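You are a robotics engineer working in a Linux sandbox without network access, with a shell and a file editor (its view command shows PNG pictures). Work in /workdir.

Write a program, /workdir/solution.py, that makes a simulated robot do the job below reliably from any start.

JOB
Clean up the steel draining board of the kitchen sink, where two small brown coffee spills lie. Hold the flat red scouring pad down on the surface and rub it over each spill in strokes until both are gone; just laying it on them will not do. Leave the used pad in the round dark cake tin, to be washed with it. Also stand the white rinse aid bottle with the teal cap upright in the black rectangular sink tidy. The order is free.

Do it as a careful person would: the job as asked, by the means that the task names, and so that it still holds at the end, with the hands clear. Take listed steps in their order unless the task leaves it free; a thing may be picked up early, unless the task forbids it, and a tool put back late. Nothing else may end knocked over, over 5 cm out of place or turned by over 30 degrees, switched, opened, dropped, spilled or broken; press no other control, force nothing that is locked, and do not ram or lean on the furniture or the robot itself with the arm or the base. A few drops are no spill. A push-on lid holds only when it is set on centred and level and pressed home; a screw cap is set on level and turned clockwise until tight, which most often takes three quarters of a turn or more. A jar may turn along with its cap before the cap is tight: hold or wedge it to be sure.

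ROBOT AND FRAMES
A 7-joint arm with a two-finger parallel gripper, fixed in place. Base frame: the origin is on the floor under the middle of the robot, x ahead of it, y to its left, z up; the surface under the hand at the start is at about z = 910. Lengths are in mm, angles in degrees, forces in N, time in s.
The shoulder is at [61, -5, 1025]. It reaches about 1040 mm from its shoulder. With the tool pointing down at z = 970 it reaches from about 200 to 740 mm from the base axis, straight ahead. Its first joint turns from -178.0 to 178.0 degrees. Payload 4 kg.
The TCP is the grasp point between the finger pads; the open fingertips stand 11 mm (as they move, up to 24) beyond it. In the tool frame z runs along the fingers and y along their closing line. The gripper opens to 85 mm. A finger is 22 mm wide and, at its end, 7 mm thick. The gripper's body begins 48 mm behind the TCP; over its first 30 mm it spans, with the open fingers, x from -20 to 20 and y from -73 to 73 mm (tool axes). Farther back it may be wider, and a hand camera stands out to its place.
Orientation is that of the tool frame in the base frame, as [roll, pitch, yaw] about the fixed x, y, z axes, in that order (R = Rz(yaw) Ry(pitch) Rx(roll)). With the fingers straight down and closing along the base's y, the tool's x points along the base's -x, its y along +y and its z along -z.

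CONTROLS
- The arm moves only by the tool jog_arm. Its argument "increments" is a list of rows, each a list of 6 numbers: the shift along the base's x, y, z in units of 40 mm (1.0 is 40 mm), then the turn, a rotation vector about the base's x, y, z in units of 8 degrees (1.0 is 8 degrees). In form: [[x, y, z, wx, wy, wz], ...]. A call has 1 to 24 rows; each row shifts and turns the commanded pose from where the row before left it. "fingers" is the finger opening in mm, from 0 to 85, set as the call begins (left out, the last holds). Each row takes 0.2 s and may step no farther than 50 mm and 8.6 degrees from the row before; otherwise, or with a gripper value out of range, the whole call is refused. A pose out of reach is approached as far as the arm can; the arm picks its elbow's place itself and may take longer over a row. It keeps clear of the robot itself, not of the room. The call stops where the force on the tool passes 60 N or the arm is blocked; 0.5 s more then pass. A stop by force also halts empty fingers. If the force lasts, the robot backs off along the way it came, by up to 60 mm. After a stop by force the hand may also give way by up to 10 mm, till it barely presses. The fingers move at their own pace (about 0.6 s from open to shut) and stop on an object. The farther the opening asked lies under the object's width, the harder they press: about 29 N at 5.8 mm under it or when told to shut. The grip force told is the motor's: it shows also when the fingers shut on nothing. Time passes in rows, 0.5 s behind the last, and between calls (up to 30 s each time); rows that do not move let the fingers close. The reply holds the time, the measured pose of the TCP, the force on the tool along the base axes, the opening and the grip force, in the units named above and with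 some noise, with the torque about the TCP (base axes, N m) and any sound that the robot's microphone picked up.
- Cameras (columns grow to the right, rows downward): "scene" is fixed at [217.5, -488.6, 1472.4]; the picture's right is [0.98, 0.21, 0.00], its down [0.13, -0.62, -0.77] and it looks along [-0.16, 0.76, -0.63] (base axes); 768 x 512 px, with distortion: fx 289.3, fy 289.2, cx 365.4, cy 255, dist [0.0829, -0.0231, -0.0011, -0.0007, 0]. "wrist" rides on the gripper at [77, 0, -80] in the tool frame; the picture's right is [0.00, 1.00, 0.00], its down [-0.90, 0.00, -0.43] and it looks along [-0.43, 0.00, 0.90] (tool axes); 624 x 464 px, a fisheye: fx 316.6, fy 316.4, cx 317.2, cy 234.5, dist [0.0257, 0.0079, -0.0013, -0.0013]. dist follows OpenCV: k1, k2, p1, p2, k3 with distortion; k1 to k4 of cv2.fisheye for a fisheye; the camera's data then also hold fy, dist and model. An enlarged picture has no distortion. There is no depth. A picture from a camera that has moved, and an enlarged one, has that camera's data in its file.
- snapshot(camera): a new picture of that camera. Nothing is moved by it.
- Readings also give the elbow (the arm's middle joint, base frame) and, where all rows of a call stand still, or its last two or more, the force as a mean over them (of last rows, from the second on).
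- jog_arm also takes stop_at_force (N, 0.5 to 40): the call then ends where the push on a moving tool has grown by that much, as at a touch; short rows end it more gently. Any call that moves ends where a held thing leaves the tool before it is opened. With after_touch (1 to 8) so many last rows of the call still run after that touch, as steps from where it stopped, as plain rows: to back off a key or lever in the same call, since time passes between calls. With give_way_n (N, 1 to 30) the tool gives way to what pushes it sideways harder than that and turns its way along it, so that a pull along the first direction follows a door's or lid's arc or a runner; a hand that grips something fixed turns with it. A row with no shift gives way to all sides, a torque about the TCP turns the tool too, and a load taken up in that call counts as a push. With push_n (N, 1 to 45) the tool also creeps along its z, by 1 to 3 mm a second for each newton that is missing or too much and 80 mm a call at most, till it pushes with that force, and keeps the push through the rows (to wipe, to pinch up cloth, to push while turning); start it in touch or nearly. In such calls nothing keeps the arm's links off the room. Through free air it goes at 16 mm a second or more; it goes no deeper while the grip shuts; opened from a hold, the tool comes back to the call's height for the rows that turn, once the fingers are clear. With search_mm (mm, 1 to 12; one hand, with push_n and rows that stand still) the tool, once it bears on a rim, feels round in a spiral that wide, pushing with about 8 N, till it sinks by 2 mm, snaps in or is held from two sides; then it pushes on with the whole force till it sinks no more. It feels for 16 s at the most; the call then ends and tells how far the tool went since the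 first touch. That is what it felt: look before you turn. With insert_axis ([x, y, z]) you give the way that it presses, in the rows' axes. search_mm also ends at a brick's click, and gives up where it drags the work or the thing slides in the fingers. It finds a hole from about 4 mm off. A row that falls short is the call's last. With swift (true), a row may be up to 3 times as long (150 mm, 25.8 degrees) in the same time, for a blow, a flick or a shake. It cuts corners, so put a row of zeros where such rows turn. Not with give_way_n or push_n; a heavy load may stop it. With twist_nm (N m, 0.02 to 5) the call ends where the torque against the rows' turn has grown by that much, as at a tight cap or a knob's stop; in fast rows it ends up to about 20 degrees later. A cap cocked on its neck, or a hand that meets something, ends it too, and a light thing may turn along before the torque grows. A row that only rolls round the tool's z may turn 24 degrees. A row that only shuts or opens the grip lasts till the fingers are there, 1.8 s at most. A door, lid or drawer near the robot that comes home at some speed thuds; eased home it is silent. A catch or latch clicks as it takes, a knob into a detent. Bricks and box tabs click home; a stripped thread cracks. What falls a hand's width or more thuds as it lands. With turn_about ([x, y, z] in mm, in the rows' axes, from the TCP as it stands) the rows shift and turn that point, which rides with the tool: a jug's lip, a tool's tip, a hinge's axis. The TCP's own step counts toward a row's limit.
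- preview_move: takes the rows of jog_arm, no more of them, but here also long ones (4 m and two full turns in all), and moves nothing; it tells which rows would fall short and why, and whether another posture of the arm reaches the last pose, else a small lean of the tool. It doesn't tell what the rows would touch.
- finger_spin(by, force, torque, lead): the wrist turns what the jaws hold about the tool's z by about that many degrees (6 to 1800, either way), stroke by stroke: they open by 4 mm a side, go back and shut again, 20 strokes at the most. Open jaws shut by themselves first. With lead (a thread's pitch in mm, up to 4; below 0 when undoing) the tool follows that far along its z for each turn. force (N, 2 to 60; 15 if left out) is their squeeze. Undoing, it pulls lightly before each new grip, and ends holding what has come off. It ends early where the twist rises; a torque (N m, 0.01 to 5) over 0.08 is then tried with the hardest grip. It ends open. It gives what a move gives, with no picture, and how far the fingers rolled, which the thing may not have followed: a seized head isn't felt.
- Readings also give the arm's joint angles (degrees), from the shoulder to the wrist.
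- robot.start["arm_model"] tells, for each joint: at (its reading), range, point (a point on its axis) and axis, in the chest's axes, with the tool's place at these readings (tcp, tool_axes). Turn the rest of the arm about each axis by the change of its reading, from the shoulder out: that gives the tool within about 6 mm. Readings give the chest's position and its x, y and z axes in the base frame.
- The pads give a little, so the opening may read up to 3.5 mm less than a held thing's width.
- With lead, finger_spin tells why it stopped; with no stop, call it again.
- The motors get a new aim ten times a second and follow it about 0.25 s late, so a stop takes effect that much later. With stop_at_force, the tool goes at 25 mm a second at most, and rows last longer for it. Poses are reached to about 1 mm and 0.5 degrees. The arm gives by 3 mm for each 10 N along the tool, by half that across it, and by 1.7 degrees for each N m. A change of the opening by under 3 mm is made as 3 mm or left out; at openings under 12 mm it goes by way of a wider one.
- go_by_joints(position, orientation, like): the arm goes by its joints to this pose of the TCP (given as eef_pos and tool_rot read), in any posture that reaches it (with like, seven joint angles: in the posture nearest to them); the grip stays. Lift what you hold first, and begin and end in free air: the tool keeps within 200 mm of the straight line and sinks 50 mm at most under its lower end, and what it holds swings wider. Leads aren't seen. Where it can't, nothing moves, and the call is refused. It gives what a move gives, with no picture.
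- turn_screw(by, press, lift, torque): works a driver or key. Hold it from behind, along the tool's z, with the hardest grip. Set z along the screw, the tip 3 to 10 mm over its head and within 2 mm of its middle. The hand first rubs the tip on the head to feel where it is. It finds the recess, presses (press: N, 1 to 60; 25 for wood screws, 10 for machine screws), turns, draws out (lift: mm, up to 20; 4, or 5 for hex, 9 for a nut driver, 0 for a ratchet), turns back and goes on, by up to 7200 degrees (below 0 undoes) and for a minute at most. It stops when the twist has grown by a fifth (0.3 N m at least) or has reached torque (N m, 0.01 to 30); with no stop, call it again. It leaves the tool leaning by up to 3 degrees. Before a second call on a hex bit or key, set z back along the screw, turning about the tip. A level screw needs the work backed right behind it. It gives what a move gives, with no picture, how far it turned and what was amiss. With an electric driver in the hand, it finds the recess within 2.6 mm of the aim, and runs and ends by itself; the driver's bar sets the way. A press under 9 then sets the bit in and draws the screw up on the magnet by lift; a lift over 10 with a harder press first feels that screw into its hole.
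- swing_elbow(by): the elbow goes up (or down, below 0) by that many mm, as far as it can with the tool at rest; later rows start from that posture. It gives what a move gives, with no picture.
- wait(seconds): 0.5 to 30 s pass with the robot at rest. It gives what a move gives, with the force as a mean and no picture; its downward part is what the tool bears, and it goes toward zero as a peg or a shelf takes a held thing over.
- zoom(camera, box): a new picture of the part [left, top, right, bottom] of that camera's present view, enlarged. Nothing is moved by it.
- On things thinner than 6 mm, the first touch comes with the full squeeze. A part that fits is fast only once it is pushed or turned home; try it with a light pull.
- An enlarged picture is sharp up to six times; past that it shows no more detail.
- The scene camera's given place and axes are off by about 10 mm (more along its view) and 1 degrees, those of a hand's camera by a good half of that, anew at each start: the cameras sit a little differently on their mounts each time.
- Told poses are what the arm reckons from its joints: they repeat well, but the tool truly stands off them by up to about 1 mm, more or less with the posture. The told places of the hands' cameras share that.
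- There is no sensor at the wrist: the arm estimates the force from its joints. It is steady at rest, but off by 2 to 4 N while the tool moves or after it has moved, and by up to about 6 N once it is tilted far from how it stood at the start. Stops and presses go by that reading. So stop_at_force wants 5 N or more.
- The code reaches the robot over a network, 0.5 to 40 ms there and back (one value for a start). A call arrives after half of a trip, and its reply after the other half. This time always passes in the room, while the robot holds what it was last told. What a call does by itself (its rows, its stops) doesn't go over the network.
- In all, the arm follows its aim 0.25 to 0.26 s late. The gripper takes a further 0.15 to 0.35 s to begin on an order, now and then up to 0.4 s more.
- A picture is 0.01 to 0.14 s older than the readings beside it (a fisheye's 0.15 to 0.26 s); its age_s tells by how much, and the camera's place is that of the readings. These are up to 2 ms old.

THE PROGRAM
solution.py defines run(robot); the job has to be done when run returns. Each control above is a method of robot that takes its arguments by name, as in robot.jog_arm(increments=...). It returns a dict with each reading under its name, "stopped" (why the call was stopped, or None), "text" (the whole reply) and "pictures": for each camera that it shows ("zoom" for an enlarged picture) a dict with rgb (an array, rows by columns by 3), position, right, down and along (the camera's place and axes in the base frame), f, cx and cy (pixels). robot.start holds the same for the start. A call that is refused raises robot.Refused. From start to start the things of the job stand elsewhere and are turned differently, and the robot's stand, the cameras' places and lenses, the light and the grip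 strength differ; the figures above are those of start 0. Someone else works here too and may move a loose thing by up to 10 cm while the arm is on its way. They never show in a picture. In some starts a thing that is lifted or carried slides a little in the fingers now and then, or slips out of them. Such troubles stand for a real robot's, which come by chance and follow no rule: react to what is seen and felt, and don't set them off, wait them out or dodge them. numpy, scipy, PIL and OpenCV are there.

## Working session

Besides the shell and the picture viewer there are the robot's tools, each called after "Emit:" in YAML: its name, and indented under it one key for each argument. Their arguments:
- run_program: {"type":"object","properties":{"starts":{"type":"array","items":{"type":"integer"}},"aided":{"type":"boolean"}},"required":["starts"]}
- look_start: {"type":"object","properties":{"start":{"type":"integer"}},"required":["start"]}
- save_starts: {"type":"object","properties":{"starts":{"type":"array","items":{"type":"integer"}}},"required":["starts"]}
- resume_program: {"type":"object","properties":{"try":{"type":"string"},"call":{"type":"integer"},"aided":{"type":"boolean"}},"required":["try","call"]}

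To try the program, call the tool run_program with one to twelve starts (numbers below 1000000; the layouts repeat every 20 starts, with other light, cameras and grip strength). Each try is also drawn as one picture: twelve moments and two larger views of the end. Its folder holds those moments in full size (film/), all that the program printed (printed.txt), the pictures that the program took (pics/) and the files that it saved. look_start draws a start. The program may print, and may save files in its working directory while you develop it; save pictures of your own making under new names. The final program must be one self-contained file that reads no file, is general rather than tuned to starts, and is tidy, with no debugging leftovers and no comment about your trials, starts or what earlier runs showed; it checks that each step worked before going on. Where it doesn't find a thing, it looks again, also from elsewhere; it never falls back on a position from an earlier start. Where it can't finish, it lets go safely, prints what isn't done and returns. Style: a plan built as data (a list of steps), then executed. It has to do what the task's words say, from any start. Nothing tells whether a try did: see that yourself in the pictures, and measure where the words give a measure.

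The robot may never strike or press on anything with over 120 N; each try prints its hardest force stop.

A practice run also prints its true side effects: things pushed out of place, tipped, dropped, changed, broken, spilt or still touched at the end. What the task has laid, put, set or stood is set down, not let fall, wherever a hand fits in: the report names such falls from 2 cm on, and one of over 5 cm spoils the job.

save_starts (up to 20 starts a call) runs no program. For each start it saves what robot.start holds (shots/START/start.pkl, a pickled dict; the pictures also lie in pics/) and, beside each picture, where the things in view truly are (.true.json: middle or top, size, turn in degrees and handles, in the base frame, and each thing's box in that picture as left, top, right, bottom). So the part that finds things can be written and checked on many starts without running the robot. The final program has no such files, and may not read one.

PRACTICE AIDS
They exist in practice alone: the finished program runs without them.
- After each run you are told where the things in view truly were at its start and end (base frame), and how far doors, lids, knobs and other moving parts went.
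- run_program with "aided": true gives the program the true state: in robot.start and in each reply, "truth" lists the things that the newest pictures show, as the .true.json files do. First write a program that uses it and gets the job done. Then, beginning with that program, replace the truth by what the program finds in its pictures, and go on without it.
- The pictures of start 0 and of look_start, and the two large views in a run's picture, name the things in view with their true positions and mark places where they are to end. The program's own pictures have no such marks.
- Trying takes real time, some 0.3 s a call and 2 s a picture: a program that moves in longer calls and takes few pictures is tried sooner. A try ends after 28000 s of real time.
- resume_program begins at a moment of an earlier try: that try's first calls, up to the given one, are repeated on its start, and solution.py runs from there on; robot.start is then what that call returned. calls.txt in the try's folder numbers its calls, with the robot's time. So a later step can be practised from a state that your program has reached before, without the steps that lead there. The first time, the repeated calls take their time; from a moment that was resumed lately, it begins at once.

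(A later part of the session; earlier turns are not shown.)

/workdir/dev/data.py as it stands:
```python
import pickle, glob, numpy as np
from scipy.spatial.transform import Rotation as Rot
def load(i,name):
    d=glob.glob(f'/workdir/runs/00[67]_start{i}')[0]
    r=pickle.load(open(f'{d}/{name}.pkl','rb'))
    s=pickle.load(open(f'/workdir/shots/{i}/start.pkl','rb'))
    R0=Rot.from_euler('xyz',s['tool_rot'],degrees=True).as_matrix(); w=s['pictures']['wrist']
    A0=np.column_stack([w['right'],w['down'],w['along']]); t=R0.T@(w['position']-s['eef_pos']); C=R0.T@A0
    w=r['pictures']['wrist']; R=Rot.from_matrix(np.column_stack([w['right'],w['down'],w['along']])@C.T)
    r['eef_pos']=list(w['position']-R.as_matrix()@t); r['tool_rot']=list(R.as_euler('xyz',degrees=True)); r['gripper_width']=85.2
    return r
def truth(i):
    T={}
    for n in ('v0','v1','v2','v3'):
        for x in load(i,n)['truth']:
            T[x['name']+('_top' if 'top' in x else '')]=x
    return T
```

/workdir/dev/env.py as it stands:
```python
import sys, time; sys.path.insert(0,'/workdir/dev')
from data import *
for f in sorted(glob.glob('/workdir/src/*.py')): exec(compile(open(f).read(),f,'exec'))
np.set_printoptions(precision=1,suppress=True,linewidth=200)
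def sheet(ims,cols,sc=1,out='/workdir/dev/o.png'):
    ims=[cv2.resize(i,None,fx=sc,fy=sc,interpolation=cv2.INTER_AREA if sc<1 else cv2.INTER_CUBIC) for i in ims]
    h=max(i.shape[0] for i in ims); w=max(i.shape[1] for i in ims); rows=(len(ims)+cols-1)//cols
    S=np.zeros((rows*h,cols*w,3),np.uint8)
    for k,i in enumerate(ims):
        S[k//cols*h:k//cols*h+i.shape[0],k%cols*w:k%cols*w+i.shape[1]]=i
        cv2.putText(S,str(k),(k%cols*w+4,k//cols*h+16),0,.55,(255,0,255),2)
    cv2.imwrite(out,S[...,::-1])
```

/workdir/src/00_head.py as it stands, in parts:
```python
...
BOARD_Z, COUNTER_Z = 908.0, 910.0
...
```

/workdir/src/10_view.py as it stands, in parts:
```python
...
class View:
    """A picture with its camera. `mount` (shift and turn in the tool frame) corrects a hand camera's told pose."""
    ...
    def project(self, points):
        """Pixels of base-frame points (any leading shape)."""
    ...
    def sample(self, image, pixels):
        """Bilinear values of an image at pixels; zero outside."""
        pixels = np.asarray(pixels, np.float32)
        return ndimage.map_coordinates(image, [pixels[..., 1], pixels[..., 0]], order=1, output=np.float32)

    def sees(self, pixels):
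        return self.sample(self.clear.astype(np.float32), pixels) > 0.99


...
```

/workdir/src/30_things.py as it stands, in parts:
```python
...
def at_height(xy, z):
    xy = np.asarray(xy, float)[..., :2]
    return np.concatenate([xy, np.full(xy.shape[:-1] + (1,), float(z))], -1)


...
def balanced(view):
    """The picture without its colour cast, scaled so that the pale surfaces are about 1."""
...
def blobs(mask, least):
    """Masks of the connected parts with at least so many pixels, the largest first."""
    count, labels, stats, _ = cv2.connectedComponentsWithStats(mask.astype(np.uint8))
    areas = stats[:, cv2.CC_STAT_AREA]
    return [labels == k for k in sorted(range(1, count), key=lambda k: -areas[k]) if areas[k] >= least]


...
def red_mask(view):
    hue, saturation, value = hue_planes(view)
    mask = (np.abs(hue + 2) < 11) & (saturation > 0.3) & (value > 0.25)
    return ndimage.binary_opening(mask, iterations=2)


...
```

View /workdir/dev/o.png

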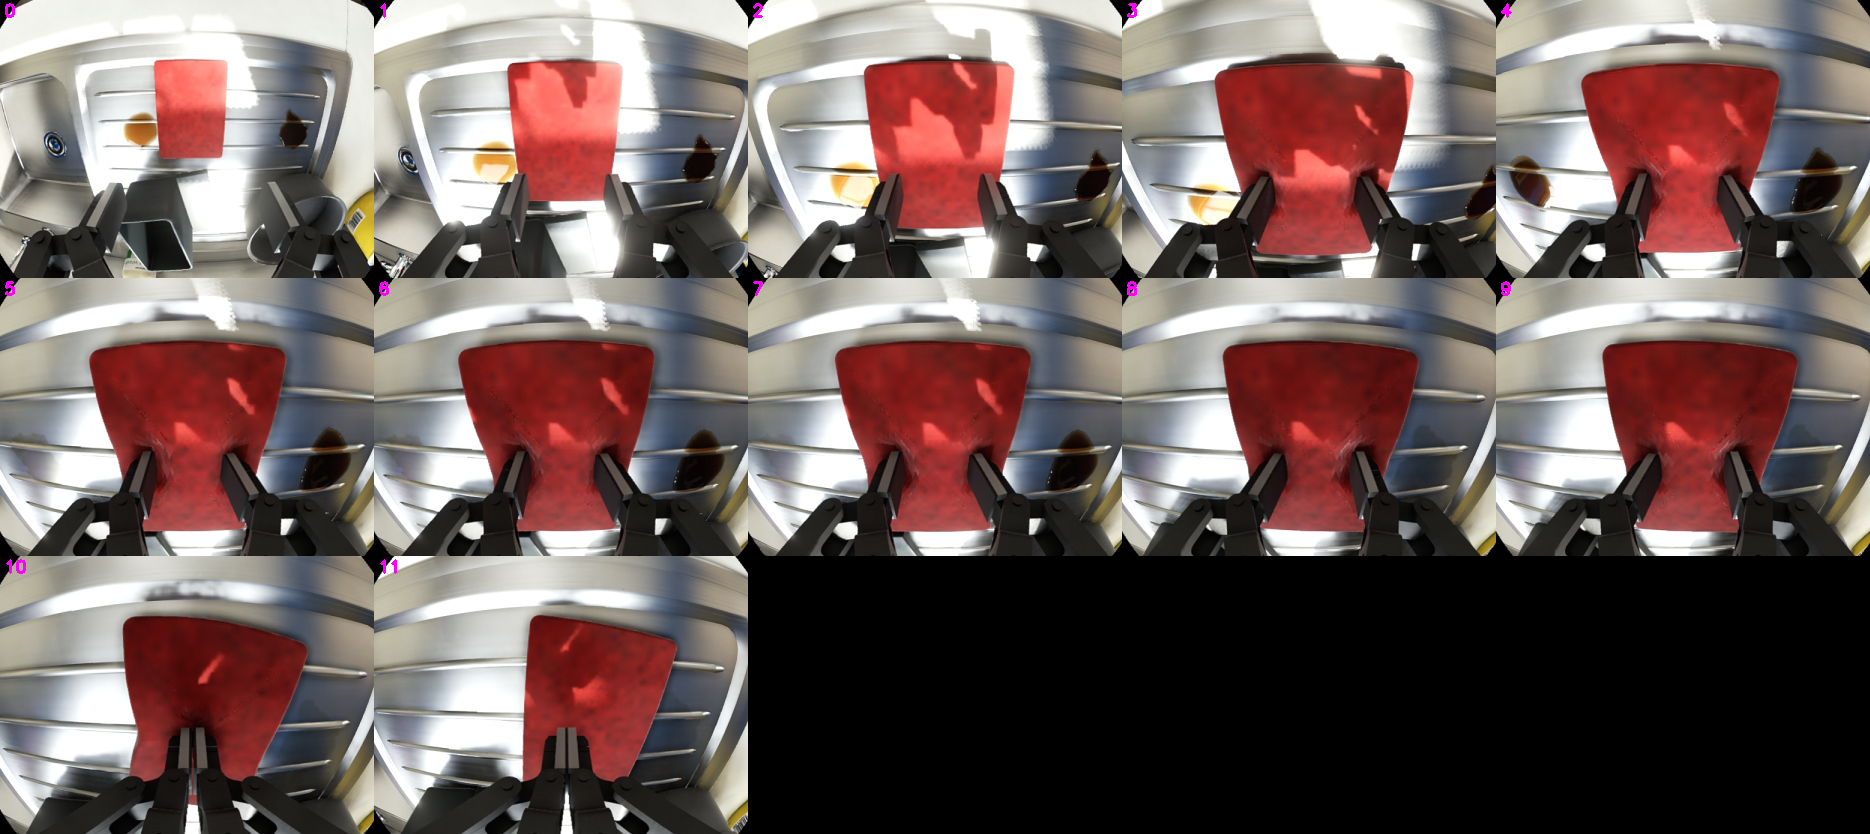

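```bash
cd /workdir; cat > src/40_spills.py <<'E'


def tint_map(view, grid):
    """How much browner than the steel around it each spot of the board looks; NaN where it is hidden."""
    pixels = view.project(at_height(grid, BOARD_Z))
    rgb = balanced(view)
    red, green, blue = (view.sample(rgb[..., k], pixels) + 0.05 for k in range(3))
    pad = ndimage.binary_dilation(red_mask(view), iterations=3)
    seen = view.sees(pixels) & (view.sample(pad.astype(np.float32), pixels) < 0.01)
    tint = np.log(np.minimum(red, 1.6 * green) / blue)
    coarse = np.where(seen, tint, 0)[::3, ::3]
    around = cv2.resize(ndimage.median_filter(coarse, 21), tint.shape[::-1])
    return np.where(seen, tint - np.maximum(around, 0), np.nan)


def find_stains(views, area, least_tint, least_area):
    """Brown patches of the board, each as an array of points. Reflections differ between the views and drop out."""
    step = 2.0
    grid = np.stack(np.meshgrid(*[np.arange(a, b, step) for a, b in area], indexing="ij"), -1)
    maps = np.array([tint_map(view, grid) for view in views])
    tint = np.where(np.isfinite(maps).sum(0) >= 2, np.fmin.reduce(maps), 0)
    mask = ndimage.binary_opening(ndimage.binary_closing(ndimage.gaussian_filter(tint, 1) > least_tint), iterations=2)
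    return [grid[blob] for blob in blobs(mask, least_area / step ** 2)]
E
cat > dev/t8.py <<'E'
exec(open('/workdir/dev/env.py').read())
M=pickle.load(open('/workdir/dev/mounts.pkl','rb'))
ims=[]
area=((400,760),(-220,480))
for i in range(20):
    m=M[i]; m=m[0] if isinstance(m,tuple) else m
    vs=[View(load(i,n),mount=m) for n in ('v0','v1','v2')]
    t=time.time(); S=find_stains(vs,area,0.35,200)
    print(i,round(time.time()-t,2),[(s.mean(0).round().tolist(),s.min(0).tolist(),s.max(0).tolist(),len(s)*4) for s in S])
    grid = np.stack(np.meshgrid(*[np.arange(a, b, 2.) for a, b in area], indexing="ij"), -1)
    maps=np.array([tint_map(v,grid) for v in vs]); tint = np.where(np.isfinite(maps).sum(0) >= 2, np.fmin.reduce(maps), 0)
    ims.append(cv2.applyColorMap((np.clip(tint/0.5,0,1)*255).astype(np.uint8),cv2.COLORMAP_VIRIDIS)[::-1,::-1,::-1].copy())
sheet(ims,4,1.2)
E
python3 dev/t8.py
```

```text
0 0.49 [([541.0, 202.0], [508.0, 176.0], [570.0, 230.0], 2452), ([542.0, -51.0], [518.0, -76.0], [564.0, -26.0], 1936), ([742.0, 468.0], [726.0, 458.0], [756.0, 476.0], 348)]
1 0.42 [([552.0, 299.0], [532.0, 276.0], [570.0, 326.0], 1328)]
2 0.41 [([564.0, 266.0], [554.0, 250.0], [574.0, 280.0], 356)]
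3 0.38 [([540.0, 250.0], [504.0, 224.0], [570.0, 278.0], 2488), ([546.0, -4.0], [530.0, -28.0], [564.0, 20.0], 1592)]
4 0.38 [([588.0, -5.0], [558.0, -32.0], [614.0, 18.0], 2260), ([588.0, 245.0], [554.0, 222.0], [616.0, 270.0], 2128)]
5 0.39 [([590.0, 249.0], [556.0, 226.0], [618.0, 274.0], 2220), ([588.0, -1.0], [562.0, -26.0], [616.0, 22.0], 2152)]
6 0.39 [([593.0, 49.0], [564.0, 22.0], [620.0, 74.0], 2272), ([594.0, 301.0], [560.0, 276.0], [622.0, 326.0], 2168)]
7 0.4 [([543.0, 201.0], [510.0, 176.0], [572.0, 228.0], 2216), ([542.0, -53.0], [514.0, -78.0], [566.0, -32.0], 1756), ([742.0, 468.0], [726.0, 458.0], [756.0, 476.0], 356)]
8 0.38 [([542.0, 297.0], [506.0, 272.0], [570.0, 324.0], 2148), ([547.0, 45.0], [530.0, 20.0], [566.0, 70.0], 1672)]
9 0.38 [([564.0, 209.0], [554.0, 192.0], [574.0, 224.0], 396), ([743.0, 468.0], [728.0, 458.0], [756.0, 476.0], 340)]
10 0.41 [([592.0, 298.0], [558.0, 276.0], [620.0, 324.0], 2092), ([593.0, 35.0], [558.0, 18.0], [620.0, 64.0], 1412)]
11 0.35 [([542.0, 252.0], [506.0, 228.0], [570.0, 280.0], 2380), ([545.0, -10.0], [514.0, -28.0], [566.0, 12.0], 1416)]
12 0.4 [([547.0, 252.0], [518.0, 228.0], [574.0, 278.0], 2192), ([556.0, -3.0], [544.0, -26.0], [570.0, 22.0], 1056)]
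13 0.42 [([590.0, 304.0], [554.0, 280.0], [620.0, 330.0], 2204), ([596.0, 41.0], [558.0, 20.0], [622.0, 74.0], 1480)]
14 0.43 [([592.0, 48.0], [564.0, 22.0], [618.0, 72.0], 2260), ([592.0, 298.0], [556.0, 274.0], [620.0, 324.0], 2196)]
15 0.45 [([550.0, 207.0], [530.0, 178.0], [570.0, 232.0], 1548), ([556.0, -68.0], [544.0, -86.0], [568.0, -50.0], 628), ([744.0, 469.0], [732.0, 460.0], [756.0, 476.0], 240)]
16 0.39 [([590.0, 3.0], [562.0, -24.0], [616.0, 26.0], 2232), ([590.0, 254.0], [556.0, 230.0], [618.0, 280.0], 2204)]
17 0.38 [([550.0, 207.0], [532.0, 180.0], [566.0, 230.0], 1264), ([740.0, 467.0], [724.0, 458.0], [756.0, 476.0], 344), ([557.0, -65.0], [550.0, -78.0], [564.0, -54.0], 296)]
18 0.39 [([541.0, 253.0], [512.0, 226.0], [570.0, 280.0], 2364), ([552.0, -2.0], [542.0, -26.0], [564.0, 22.0], 920)]
19 0.39 [([543.0, 198.0], [508.0, 172.0], [572.0, 226.0], 2312), ([549.0, -65.0], [530.0, -84.0], [566.0, -38.0], 1172), ([740.0, 466.0], [722.0, 454.0], [756.0, 476.0], 436)]
```

View /workdir/dev/o.png

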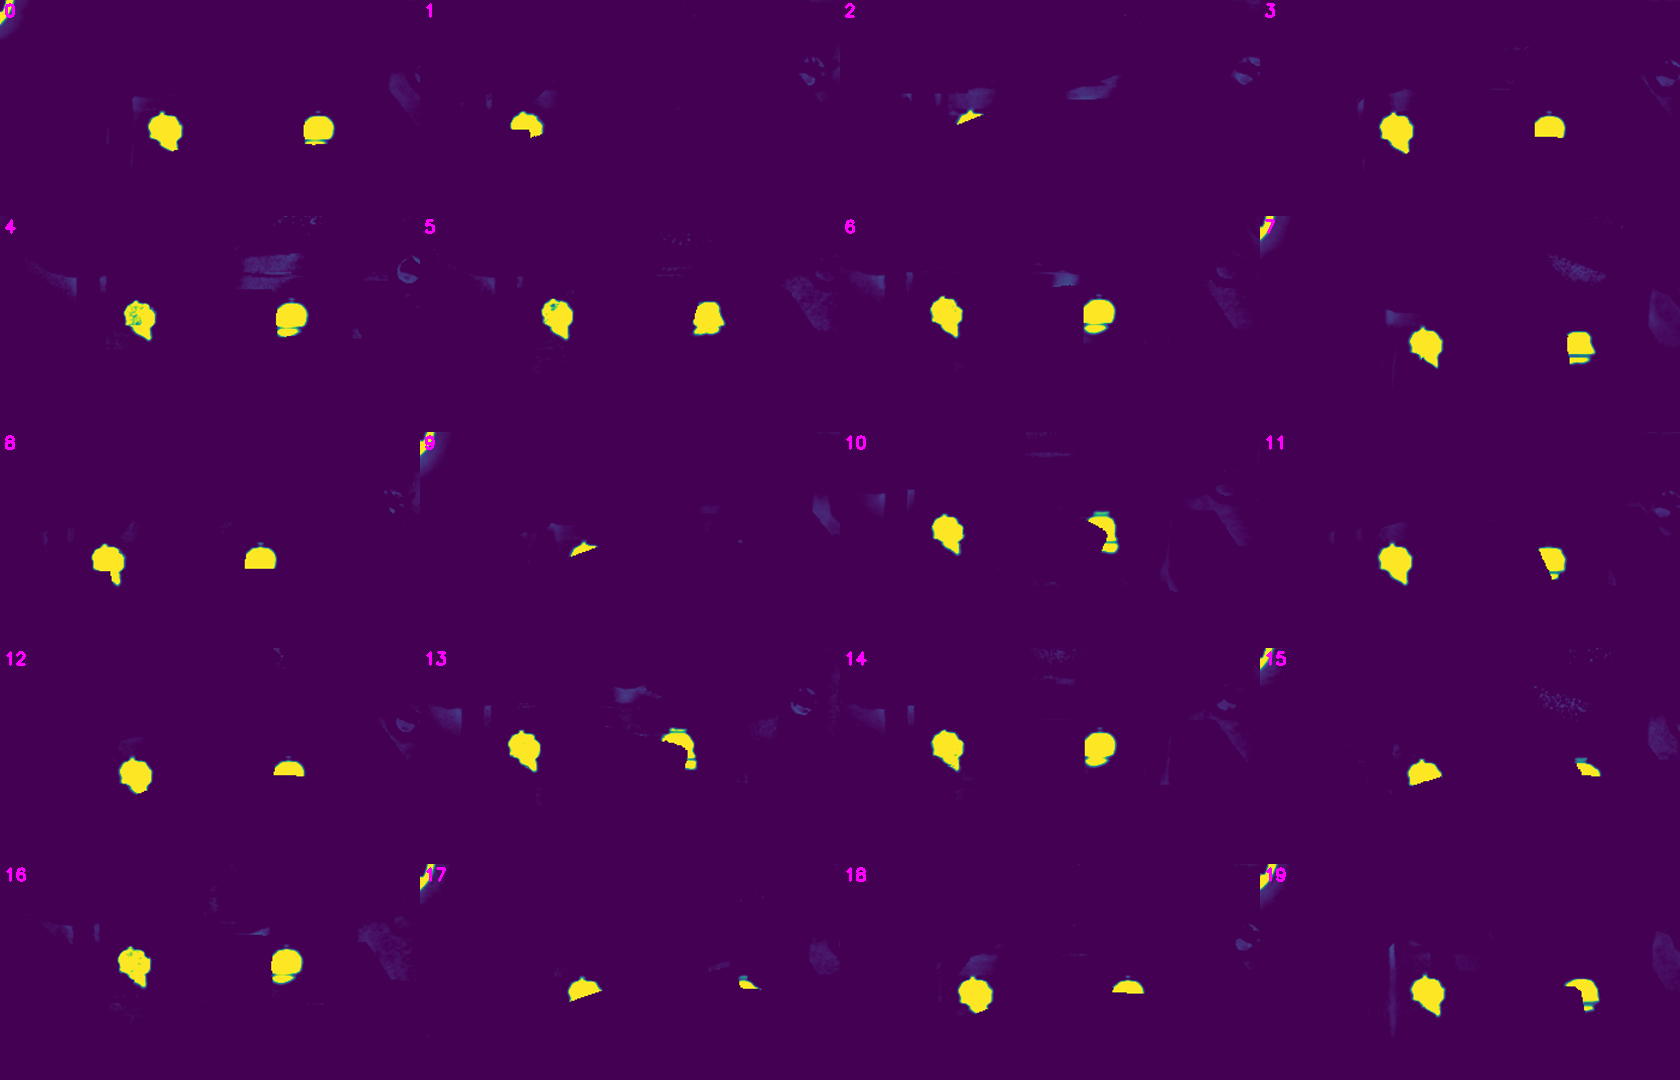

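```bash
cd /workdir; cut -c1-260 runs/010_start0/log.txt | sed -n 1,28p; grep -n "PINCH\|up\|held" runs/010_start0/printed.txt | cut -c1-200
```

```text
1 jog_arm 2 {} t 0.9 p [435.2, 202.0, 1230.4] r [179.9, 0.0, 179.9] F [-0.4, 0.6, -2.2] w 85.2 0.1 q [14, 20, -24, 49, 8, 112, 145]  
2 go_by_joints 0 {'position': [560, 140, 1220], 'orientation': [np.float64(180.0), np.float64(-24.999999999999996), np.float64(0.0)], 'like': [-15, 15, 0, 70, 0, 70, -15]} t 10.2 p [560.1, 140.1, 1220.2] r [179.7, -24.8, 0.4] F [-2.3, 3.4, -2.2] w 85.2 0.0 q [
3 jog_arm 1 {} t 10.9 p [560.0, 140.0, 1220.2] r [179.6, -24.8, 0.4] F [-2.2, 3.4, -2.3] w 85.2 0.0 q [5, 13, -21, 65, 15, 79, -24]  
4 snapshot {'camera': 'wrist'} [('rinse aid bottle', [334.0, 423.0, 994.0], 33.0, 0), ('scouring pad', [508.0, 30.0, 913.0], 180.0, 0)]
5 jog_arm 4 {} t 12.2 p [660.6, 99.8, 1189.3] r [-179.7, -25.1, -0.3] F [-3.5, 3.1, -1.2] w 85.2 0.0 q [0, 25, -21, 54, 16, 77, -18]  
6 jog_arm 1 {} t 12.9 p [660.1, 100.0, 1189.1] r [-179.8, -25.2, -0.3] F [-3.5, 3.4, -0.9] w 85.2 0.1 q [0, 25, -21, 54, 16, 77, -18]  
7 snapshot {'camera': 'wrist'} [('rinse aid bottle', [334.0, 423.0, 994.0], 33.0, 0), ('scouring pad', [508.0, 30.0, 913.0], 180.0, 0)]
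8 jog_arm 12 {'fingers': 50} t 16.5 p [499.8, 90.2, 1050.5] r [-179.9, 0.0, -90.4] F [0.6, 2.0, -2.3] w 50.4 0.2 q [8, 19, -4, 81, 1, 78, -103]  
9 jog_arm 1 {} t 17.2 p [500.2, 89.8, 1050.4] r [-180.0, 0.0, -90.4] F [0.6, 2.8, -2.5] w 50.4 0.0 q [8, 19, -4, 81, 1, 78, -103]  
10 snapshot {'camera': 'wrist'} [('rinse aid bottle', [334.0, 423.0, 994.0], 33.0, 0), ('scouring pad', [508.0, 30.0, 913.0], 180.0, 0)]
11 jog_arm 6 {} t 19.1 p [507.8, 30.0, 944.3] r [-179.8, 0.1, -44.6] F [-0.4, 3.5, -0.3] w 50.0 0.1 q [-5, 25, -13, 94, 6, 60, -54]  
12 jog_arm 1 {} t 19.8 p [507.9, 30.1, 944.8] r [-179.7, 0.0, -44.7] F [-0.4, 3.9, -0.9] w 50.0 0.1 q [-5, 25, -13, 94, 6, 60, -54]  
13 snapshot {'camera': 'wrist'} [('rinse aid bottle', [334.0, 423.0, 994.0], 33.0, 0), ('scouring pad', [508.0, 30.0, 913.0], 180.0, 0)]
14 jog_arm 8 {'stop_at_force': 5} t 21.2 p [508.5, 30.3, 936.1] r [-179.7, 0.0, -44.7] F [-0.3, 0.6, 0.0] w 50.4 0.6 q [-5, 25, -13, 95, 6, 59, -54] stopped in row 5: the force on the tool changed by as much as was aske 
15 jog_arm 3 {'push_n': 10} t 22.3 p [509.2, 30.3, 933.1] r [-179.5, -0.2, -44.7] F [-0.6, 0.0, 10.2] w 50.8 1.4 q [-5, 26, -13, 95, 6, 58, -54]  
16 jog_arm 23 {'push_n': 10} t 27.4 p [495.8, 110.6, 933.1] r [179.8, 0.4, -134.6] F [-0.4, 0.5, 10.0] w 51.2 1.6 q [20, 25, 9, 96, -5, 58, -143]  
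17 jog_arm 1 {} t 28.1 p [494.4, 110.0, 957.1] r [179.8, 0.4, -135.2] F [0.4, 0.0, -0.5] w 50.0 0.0 q [21, 23, 10, 94, -5, 62, -144]  
18 jog_arm 6 {'fingers': 50} t 30.0 p [499.8, 90.0, 1050.7] r [-179.9, 0.0, -90.0] F [0.1, 2.0, -1.8] w 50.0 0.1 q [13, 19, 2, 81, 0, 78, -100]  
19 jog_arm 1 {} t 30.7 p [499.4, 90.3, 1050.7] r [-179.9, 0.0, -89.9] F [0.1, 2.5, -1.1] w 50.0 0.1 q [13, 19, 2, 81, 0, 78, -100]  
20 snapshot {'camera': 'wrist'} [('rinse aid bottle', [334.0, 423.0, 994.0], 33.0, 0), ('scouring pad', [494.0, 111.0, 912.0], [[448.0, 35.0, 916.0], [545.0, 39.0, 916.0], [540.0, 187.0, 916.0], [443.0, 183.0, 916.0]], None)]
21 jog_arm 4 {'fingers': 85} t 32.0 p [494.6, 111.1, 944.4] r [179.8, -0.1, -89.9] F [1.3, 0.5, 0.3] w 85.2 0.0 q [15, 24, 2, 94, 0, 61, -103]  
22 jog_arm 10 {'stop_at_force': 5} t 34.1 p [494.9, 111.3, 923.4] r [179.9, -0.1, -89.9] F [-0.8, 1.6, 1.0] w 85.2 0.6 q [15, 26, 2, 96, -1, 57, -103] stopped in row 8: the force on the tool changed by as much as was aske 
23 jog_arm 4 {'push_n': 10} t 35.4 p [494.7, 111.1, 922.4] r [-179.9, 0.0, -89.9] F [0.3, 0.9, 9.3] w 85.6 0.9 q [15, 26, 2, 97, -1, 57, -103]  
24 jog_arm 6 {'push_n': 10, 'fingers': 0} t 41.9 p [496.6, 111.4, 936.9] r [-179.6, 0.1, -90.1] F [1.6, 1.6, 8.8] w 3.6 3.1 q [15, 24, 2, 95, -1, 59, -103]  
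25 jog_arm 1 {} t 42.6 p [496.6, 111.4, 936.9] r [-179.6, 0.1, -90.1] F [1.6, 1.7, 8.6] w 3.6 2.7 q [15, 24, 2, 95, -1, 59, -103]  
26 snapshot {'camera': 'wrist'} [('rinse aid bottle', [334.0, 423.0, 994.0], 33.0, 0), ('scouring pad', [492.0, 111.0, 915.0], [[450.0, 35.0, 910.0], [548.0, 45.0, 917.0], [536.0, 187.0, 919.0], [438.0, 180.0, 910.0]], None)]
27 jog_arm 11 {} t 43.6 p [494.0, 111.0, 964.6] r [179.7, -0.1, -90.1] F [0.3, 2.3, -2.3] w 0.0 23.2 q [16, 23, 2, 92, -1, 64, -103] stopped in row 3: the held thing left the tool; the commanded pose is  
28 jog_arm 3 {} t 44.7 p [493.9, 111.0, 964.5] r [179.6, -0.1, -90.1] F [0.2, 2.2, -2.3] w 0.0 23.5 q [16, 23, 2, 92, -1, 64, -103]  
1:PINCH 0 85 10 [496.6 111.4 936.9] 3.6 [492.0, 111.0, 915.0] 927.0
2:   up stopped in row 3: the held thing left th 0.0 ([[-49, -79, -48], [48, -69, -48], [32, 78, -48], [-65, 68, -48]], -48)
3:PINCH 0 85 18 [495.2 109.7 936.9] 2.4 [495.0, 111.0, 919.0] 937.0
4:   up stopped in row 4: the held thing left th 0.0 ([[61, -78, -51], [73, 70, -51], [-24, 78, -51], [-37, -69, -51]], -51)
5:PINCH 0 85 28 [498.2 110.1 909.3] 88.0 [495.0, 110.0, 918.0] 940.0
6:   up stopped in row 4: the held thing left th 0.0 ([[47, -75, -24], [52, 72, -24], [-46, 75, -24], [-50, -72, -24]], -24)
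7:PINCH 8 85 12 [502.1 110.4 935. ] 4.8 [497.0, 109.0, 922.0] 942.0
8:   up None 4.4 ([[-27, -71, -62], [37, -65, -6], [36, 57, -10], [-24, 75, -54]], 6)
9:   held None 4.4 ([[-24, -71, -66], [36, -66, -7], [34, 58, -12], [-23, 74, -58]], 5)
10:PINCH 16 85 12 [502.8 114.2 936. ] 6.8 [493.0, 114.0, 924.0] 948.0
11:   up None 6.4 ([[-27, -75, -73], [27, -63, -5], [28, 70, -10], [-27, 72, -81]], 2)
12:   held None 6.4 ([[23, -66, -11], [31, 68, -9], [-23, 73, -81], [-34, -73, -74]], -2)
13:PINCH 25 85 12 [514.3 109.8 935.4] 6.0 [501.0, 108.0, 919.0] 937.0
14:   up None 5.2 ([[21, -74, -6], [42, 48, -8], [-13, 75, -70], [-39, -69, -70]], 2)
15:   held None 5.2 ([[19, -75, -7], [42, 47, -10], [-6, 75, -71], [-34, -69, -75]], 2)
16:PINCH 47 70 12 [543.7 112.4 937.1] 2.0 [515.0, 117.0, 924.0] 946.0
17:   up None 1.6 ([[3, -73, -38], [19, 65, -8], [-39, 93, -82], [-52, -51, -116]], -4)
18:   held None 1.6 ([[-6, -75, -16], [16, 68, -26], [-24, 70, -115], [-50, -75, -104]], -14)
```

```bash
cd /workdir; python3 -c "
import pickle,numpy as np
s=pickle.load(open('shots/0/start.pkl','rb'))
m=s['arm_model']; print(m if len(str(m))<2500 else str(m)[:2500]); print([k for k in s])
P=[np.array(j['point']) for j in m['joints']] if 'joints' in m else None
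if P: print([round(float(np.linalg.norm(P[i]-P[j]))) for i,j in ((1,3),(3,5),(3,4),(4,5))], np.linalg.norm(P[5]-m['tcp']))
"; cat runs/010_start0/calls.txt | head -5
```

```text
{'at': [12.48, 17.84, -24.46, 63.22, 7.42, 100.35, 145.33], 'range': [[-175.0, 175.0], [-126.0, 126.0], [-175.0, 175.0], [2.0, 145.0], [-175.0, 175.0], [-117.0, 117.0], [-175.0, 175.0]], 'point': [[60.0, 0.0, -128.4], [61.2, -5.2, 0.0], [125.5, 2.5, 200.3], [184.7, 21.5, 401.3], [349.8, 142.9, 439.6], [435.6, 202.2, 458.7], [435.5, 202.3, 291.2]], 'axis': [[0.0, 0.0, 1.0], [-0.2161, 0.9764, 0.0], [-0.2991, -0.0662, -0.9519], [-0.5815, 0.8036, 0.1268], [-0.8102, -0.5579, -0.1799], [-0.5671, 0.8236, -0.0002], [-0.0003, 0.0, 1.0]], 'slides': [False, False, False, False, False, False, False], 'tcp': [435.6, 202.3, 149.2], 'tool_axes': [[-1.0, 0.002, -0.0003], [0.002, 1.0, 0.0], [0.0003, 0.0, -1.0]]}
['stopped', 'text', 'clock', 'eef_pos', 'tool_rot', 'wrist_force', 'moment', 'gripper_width', 'grip_force', 'joint angles', 'elbow', 'chest position', 'chest axes', 'pictures', 'arm_model']
1 0.9 s jog_arm
2 10.2 s go_by_joints
3 10.9 s jog_arm
4 10.9 s snapshot
5 12.2 s jog_arm
```

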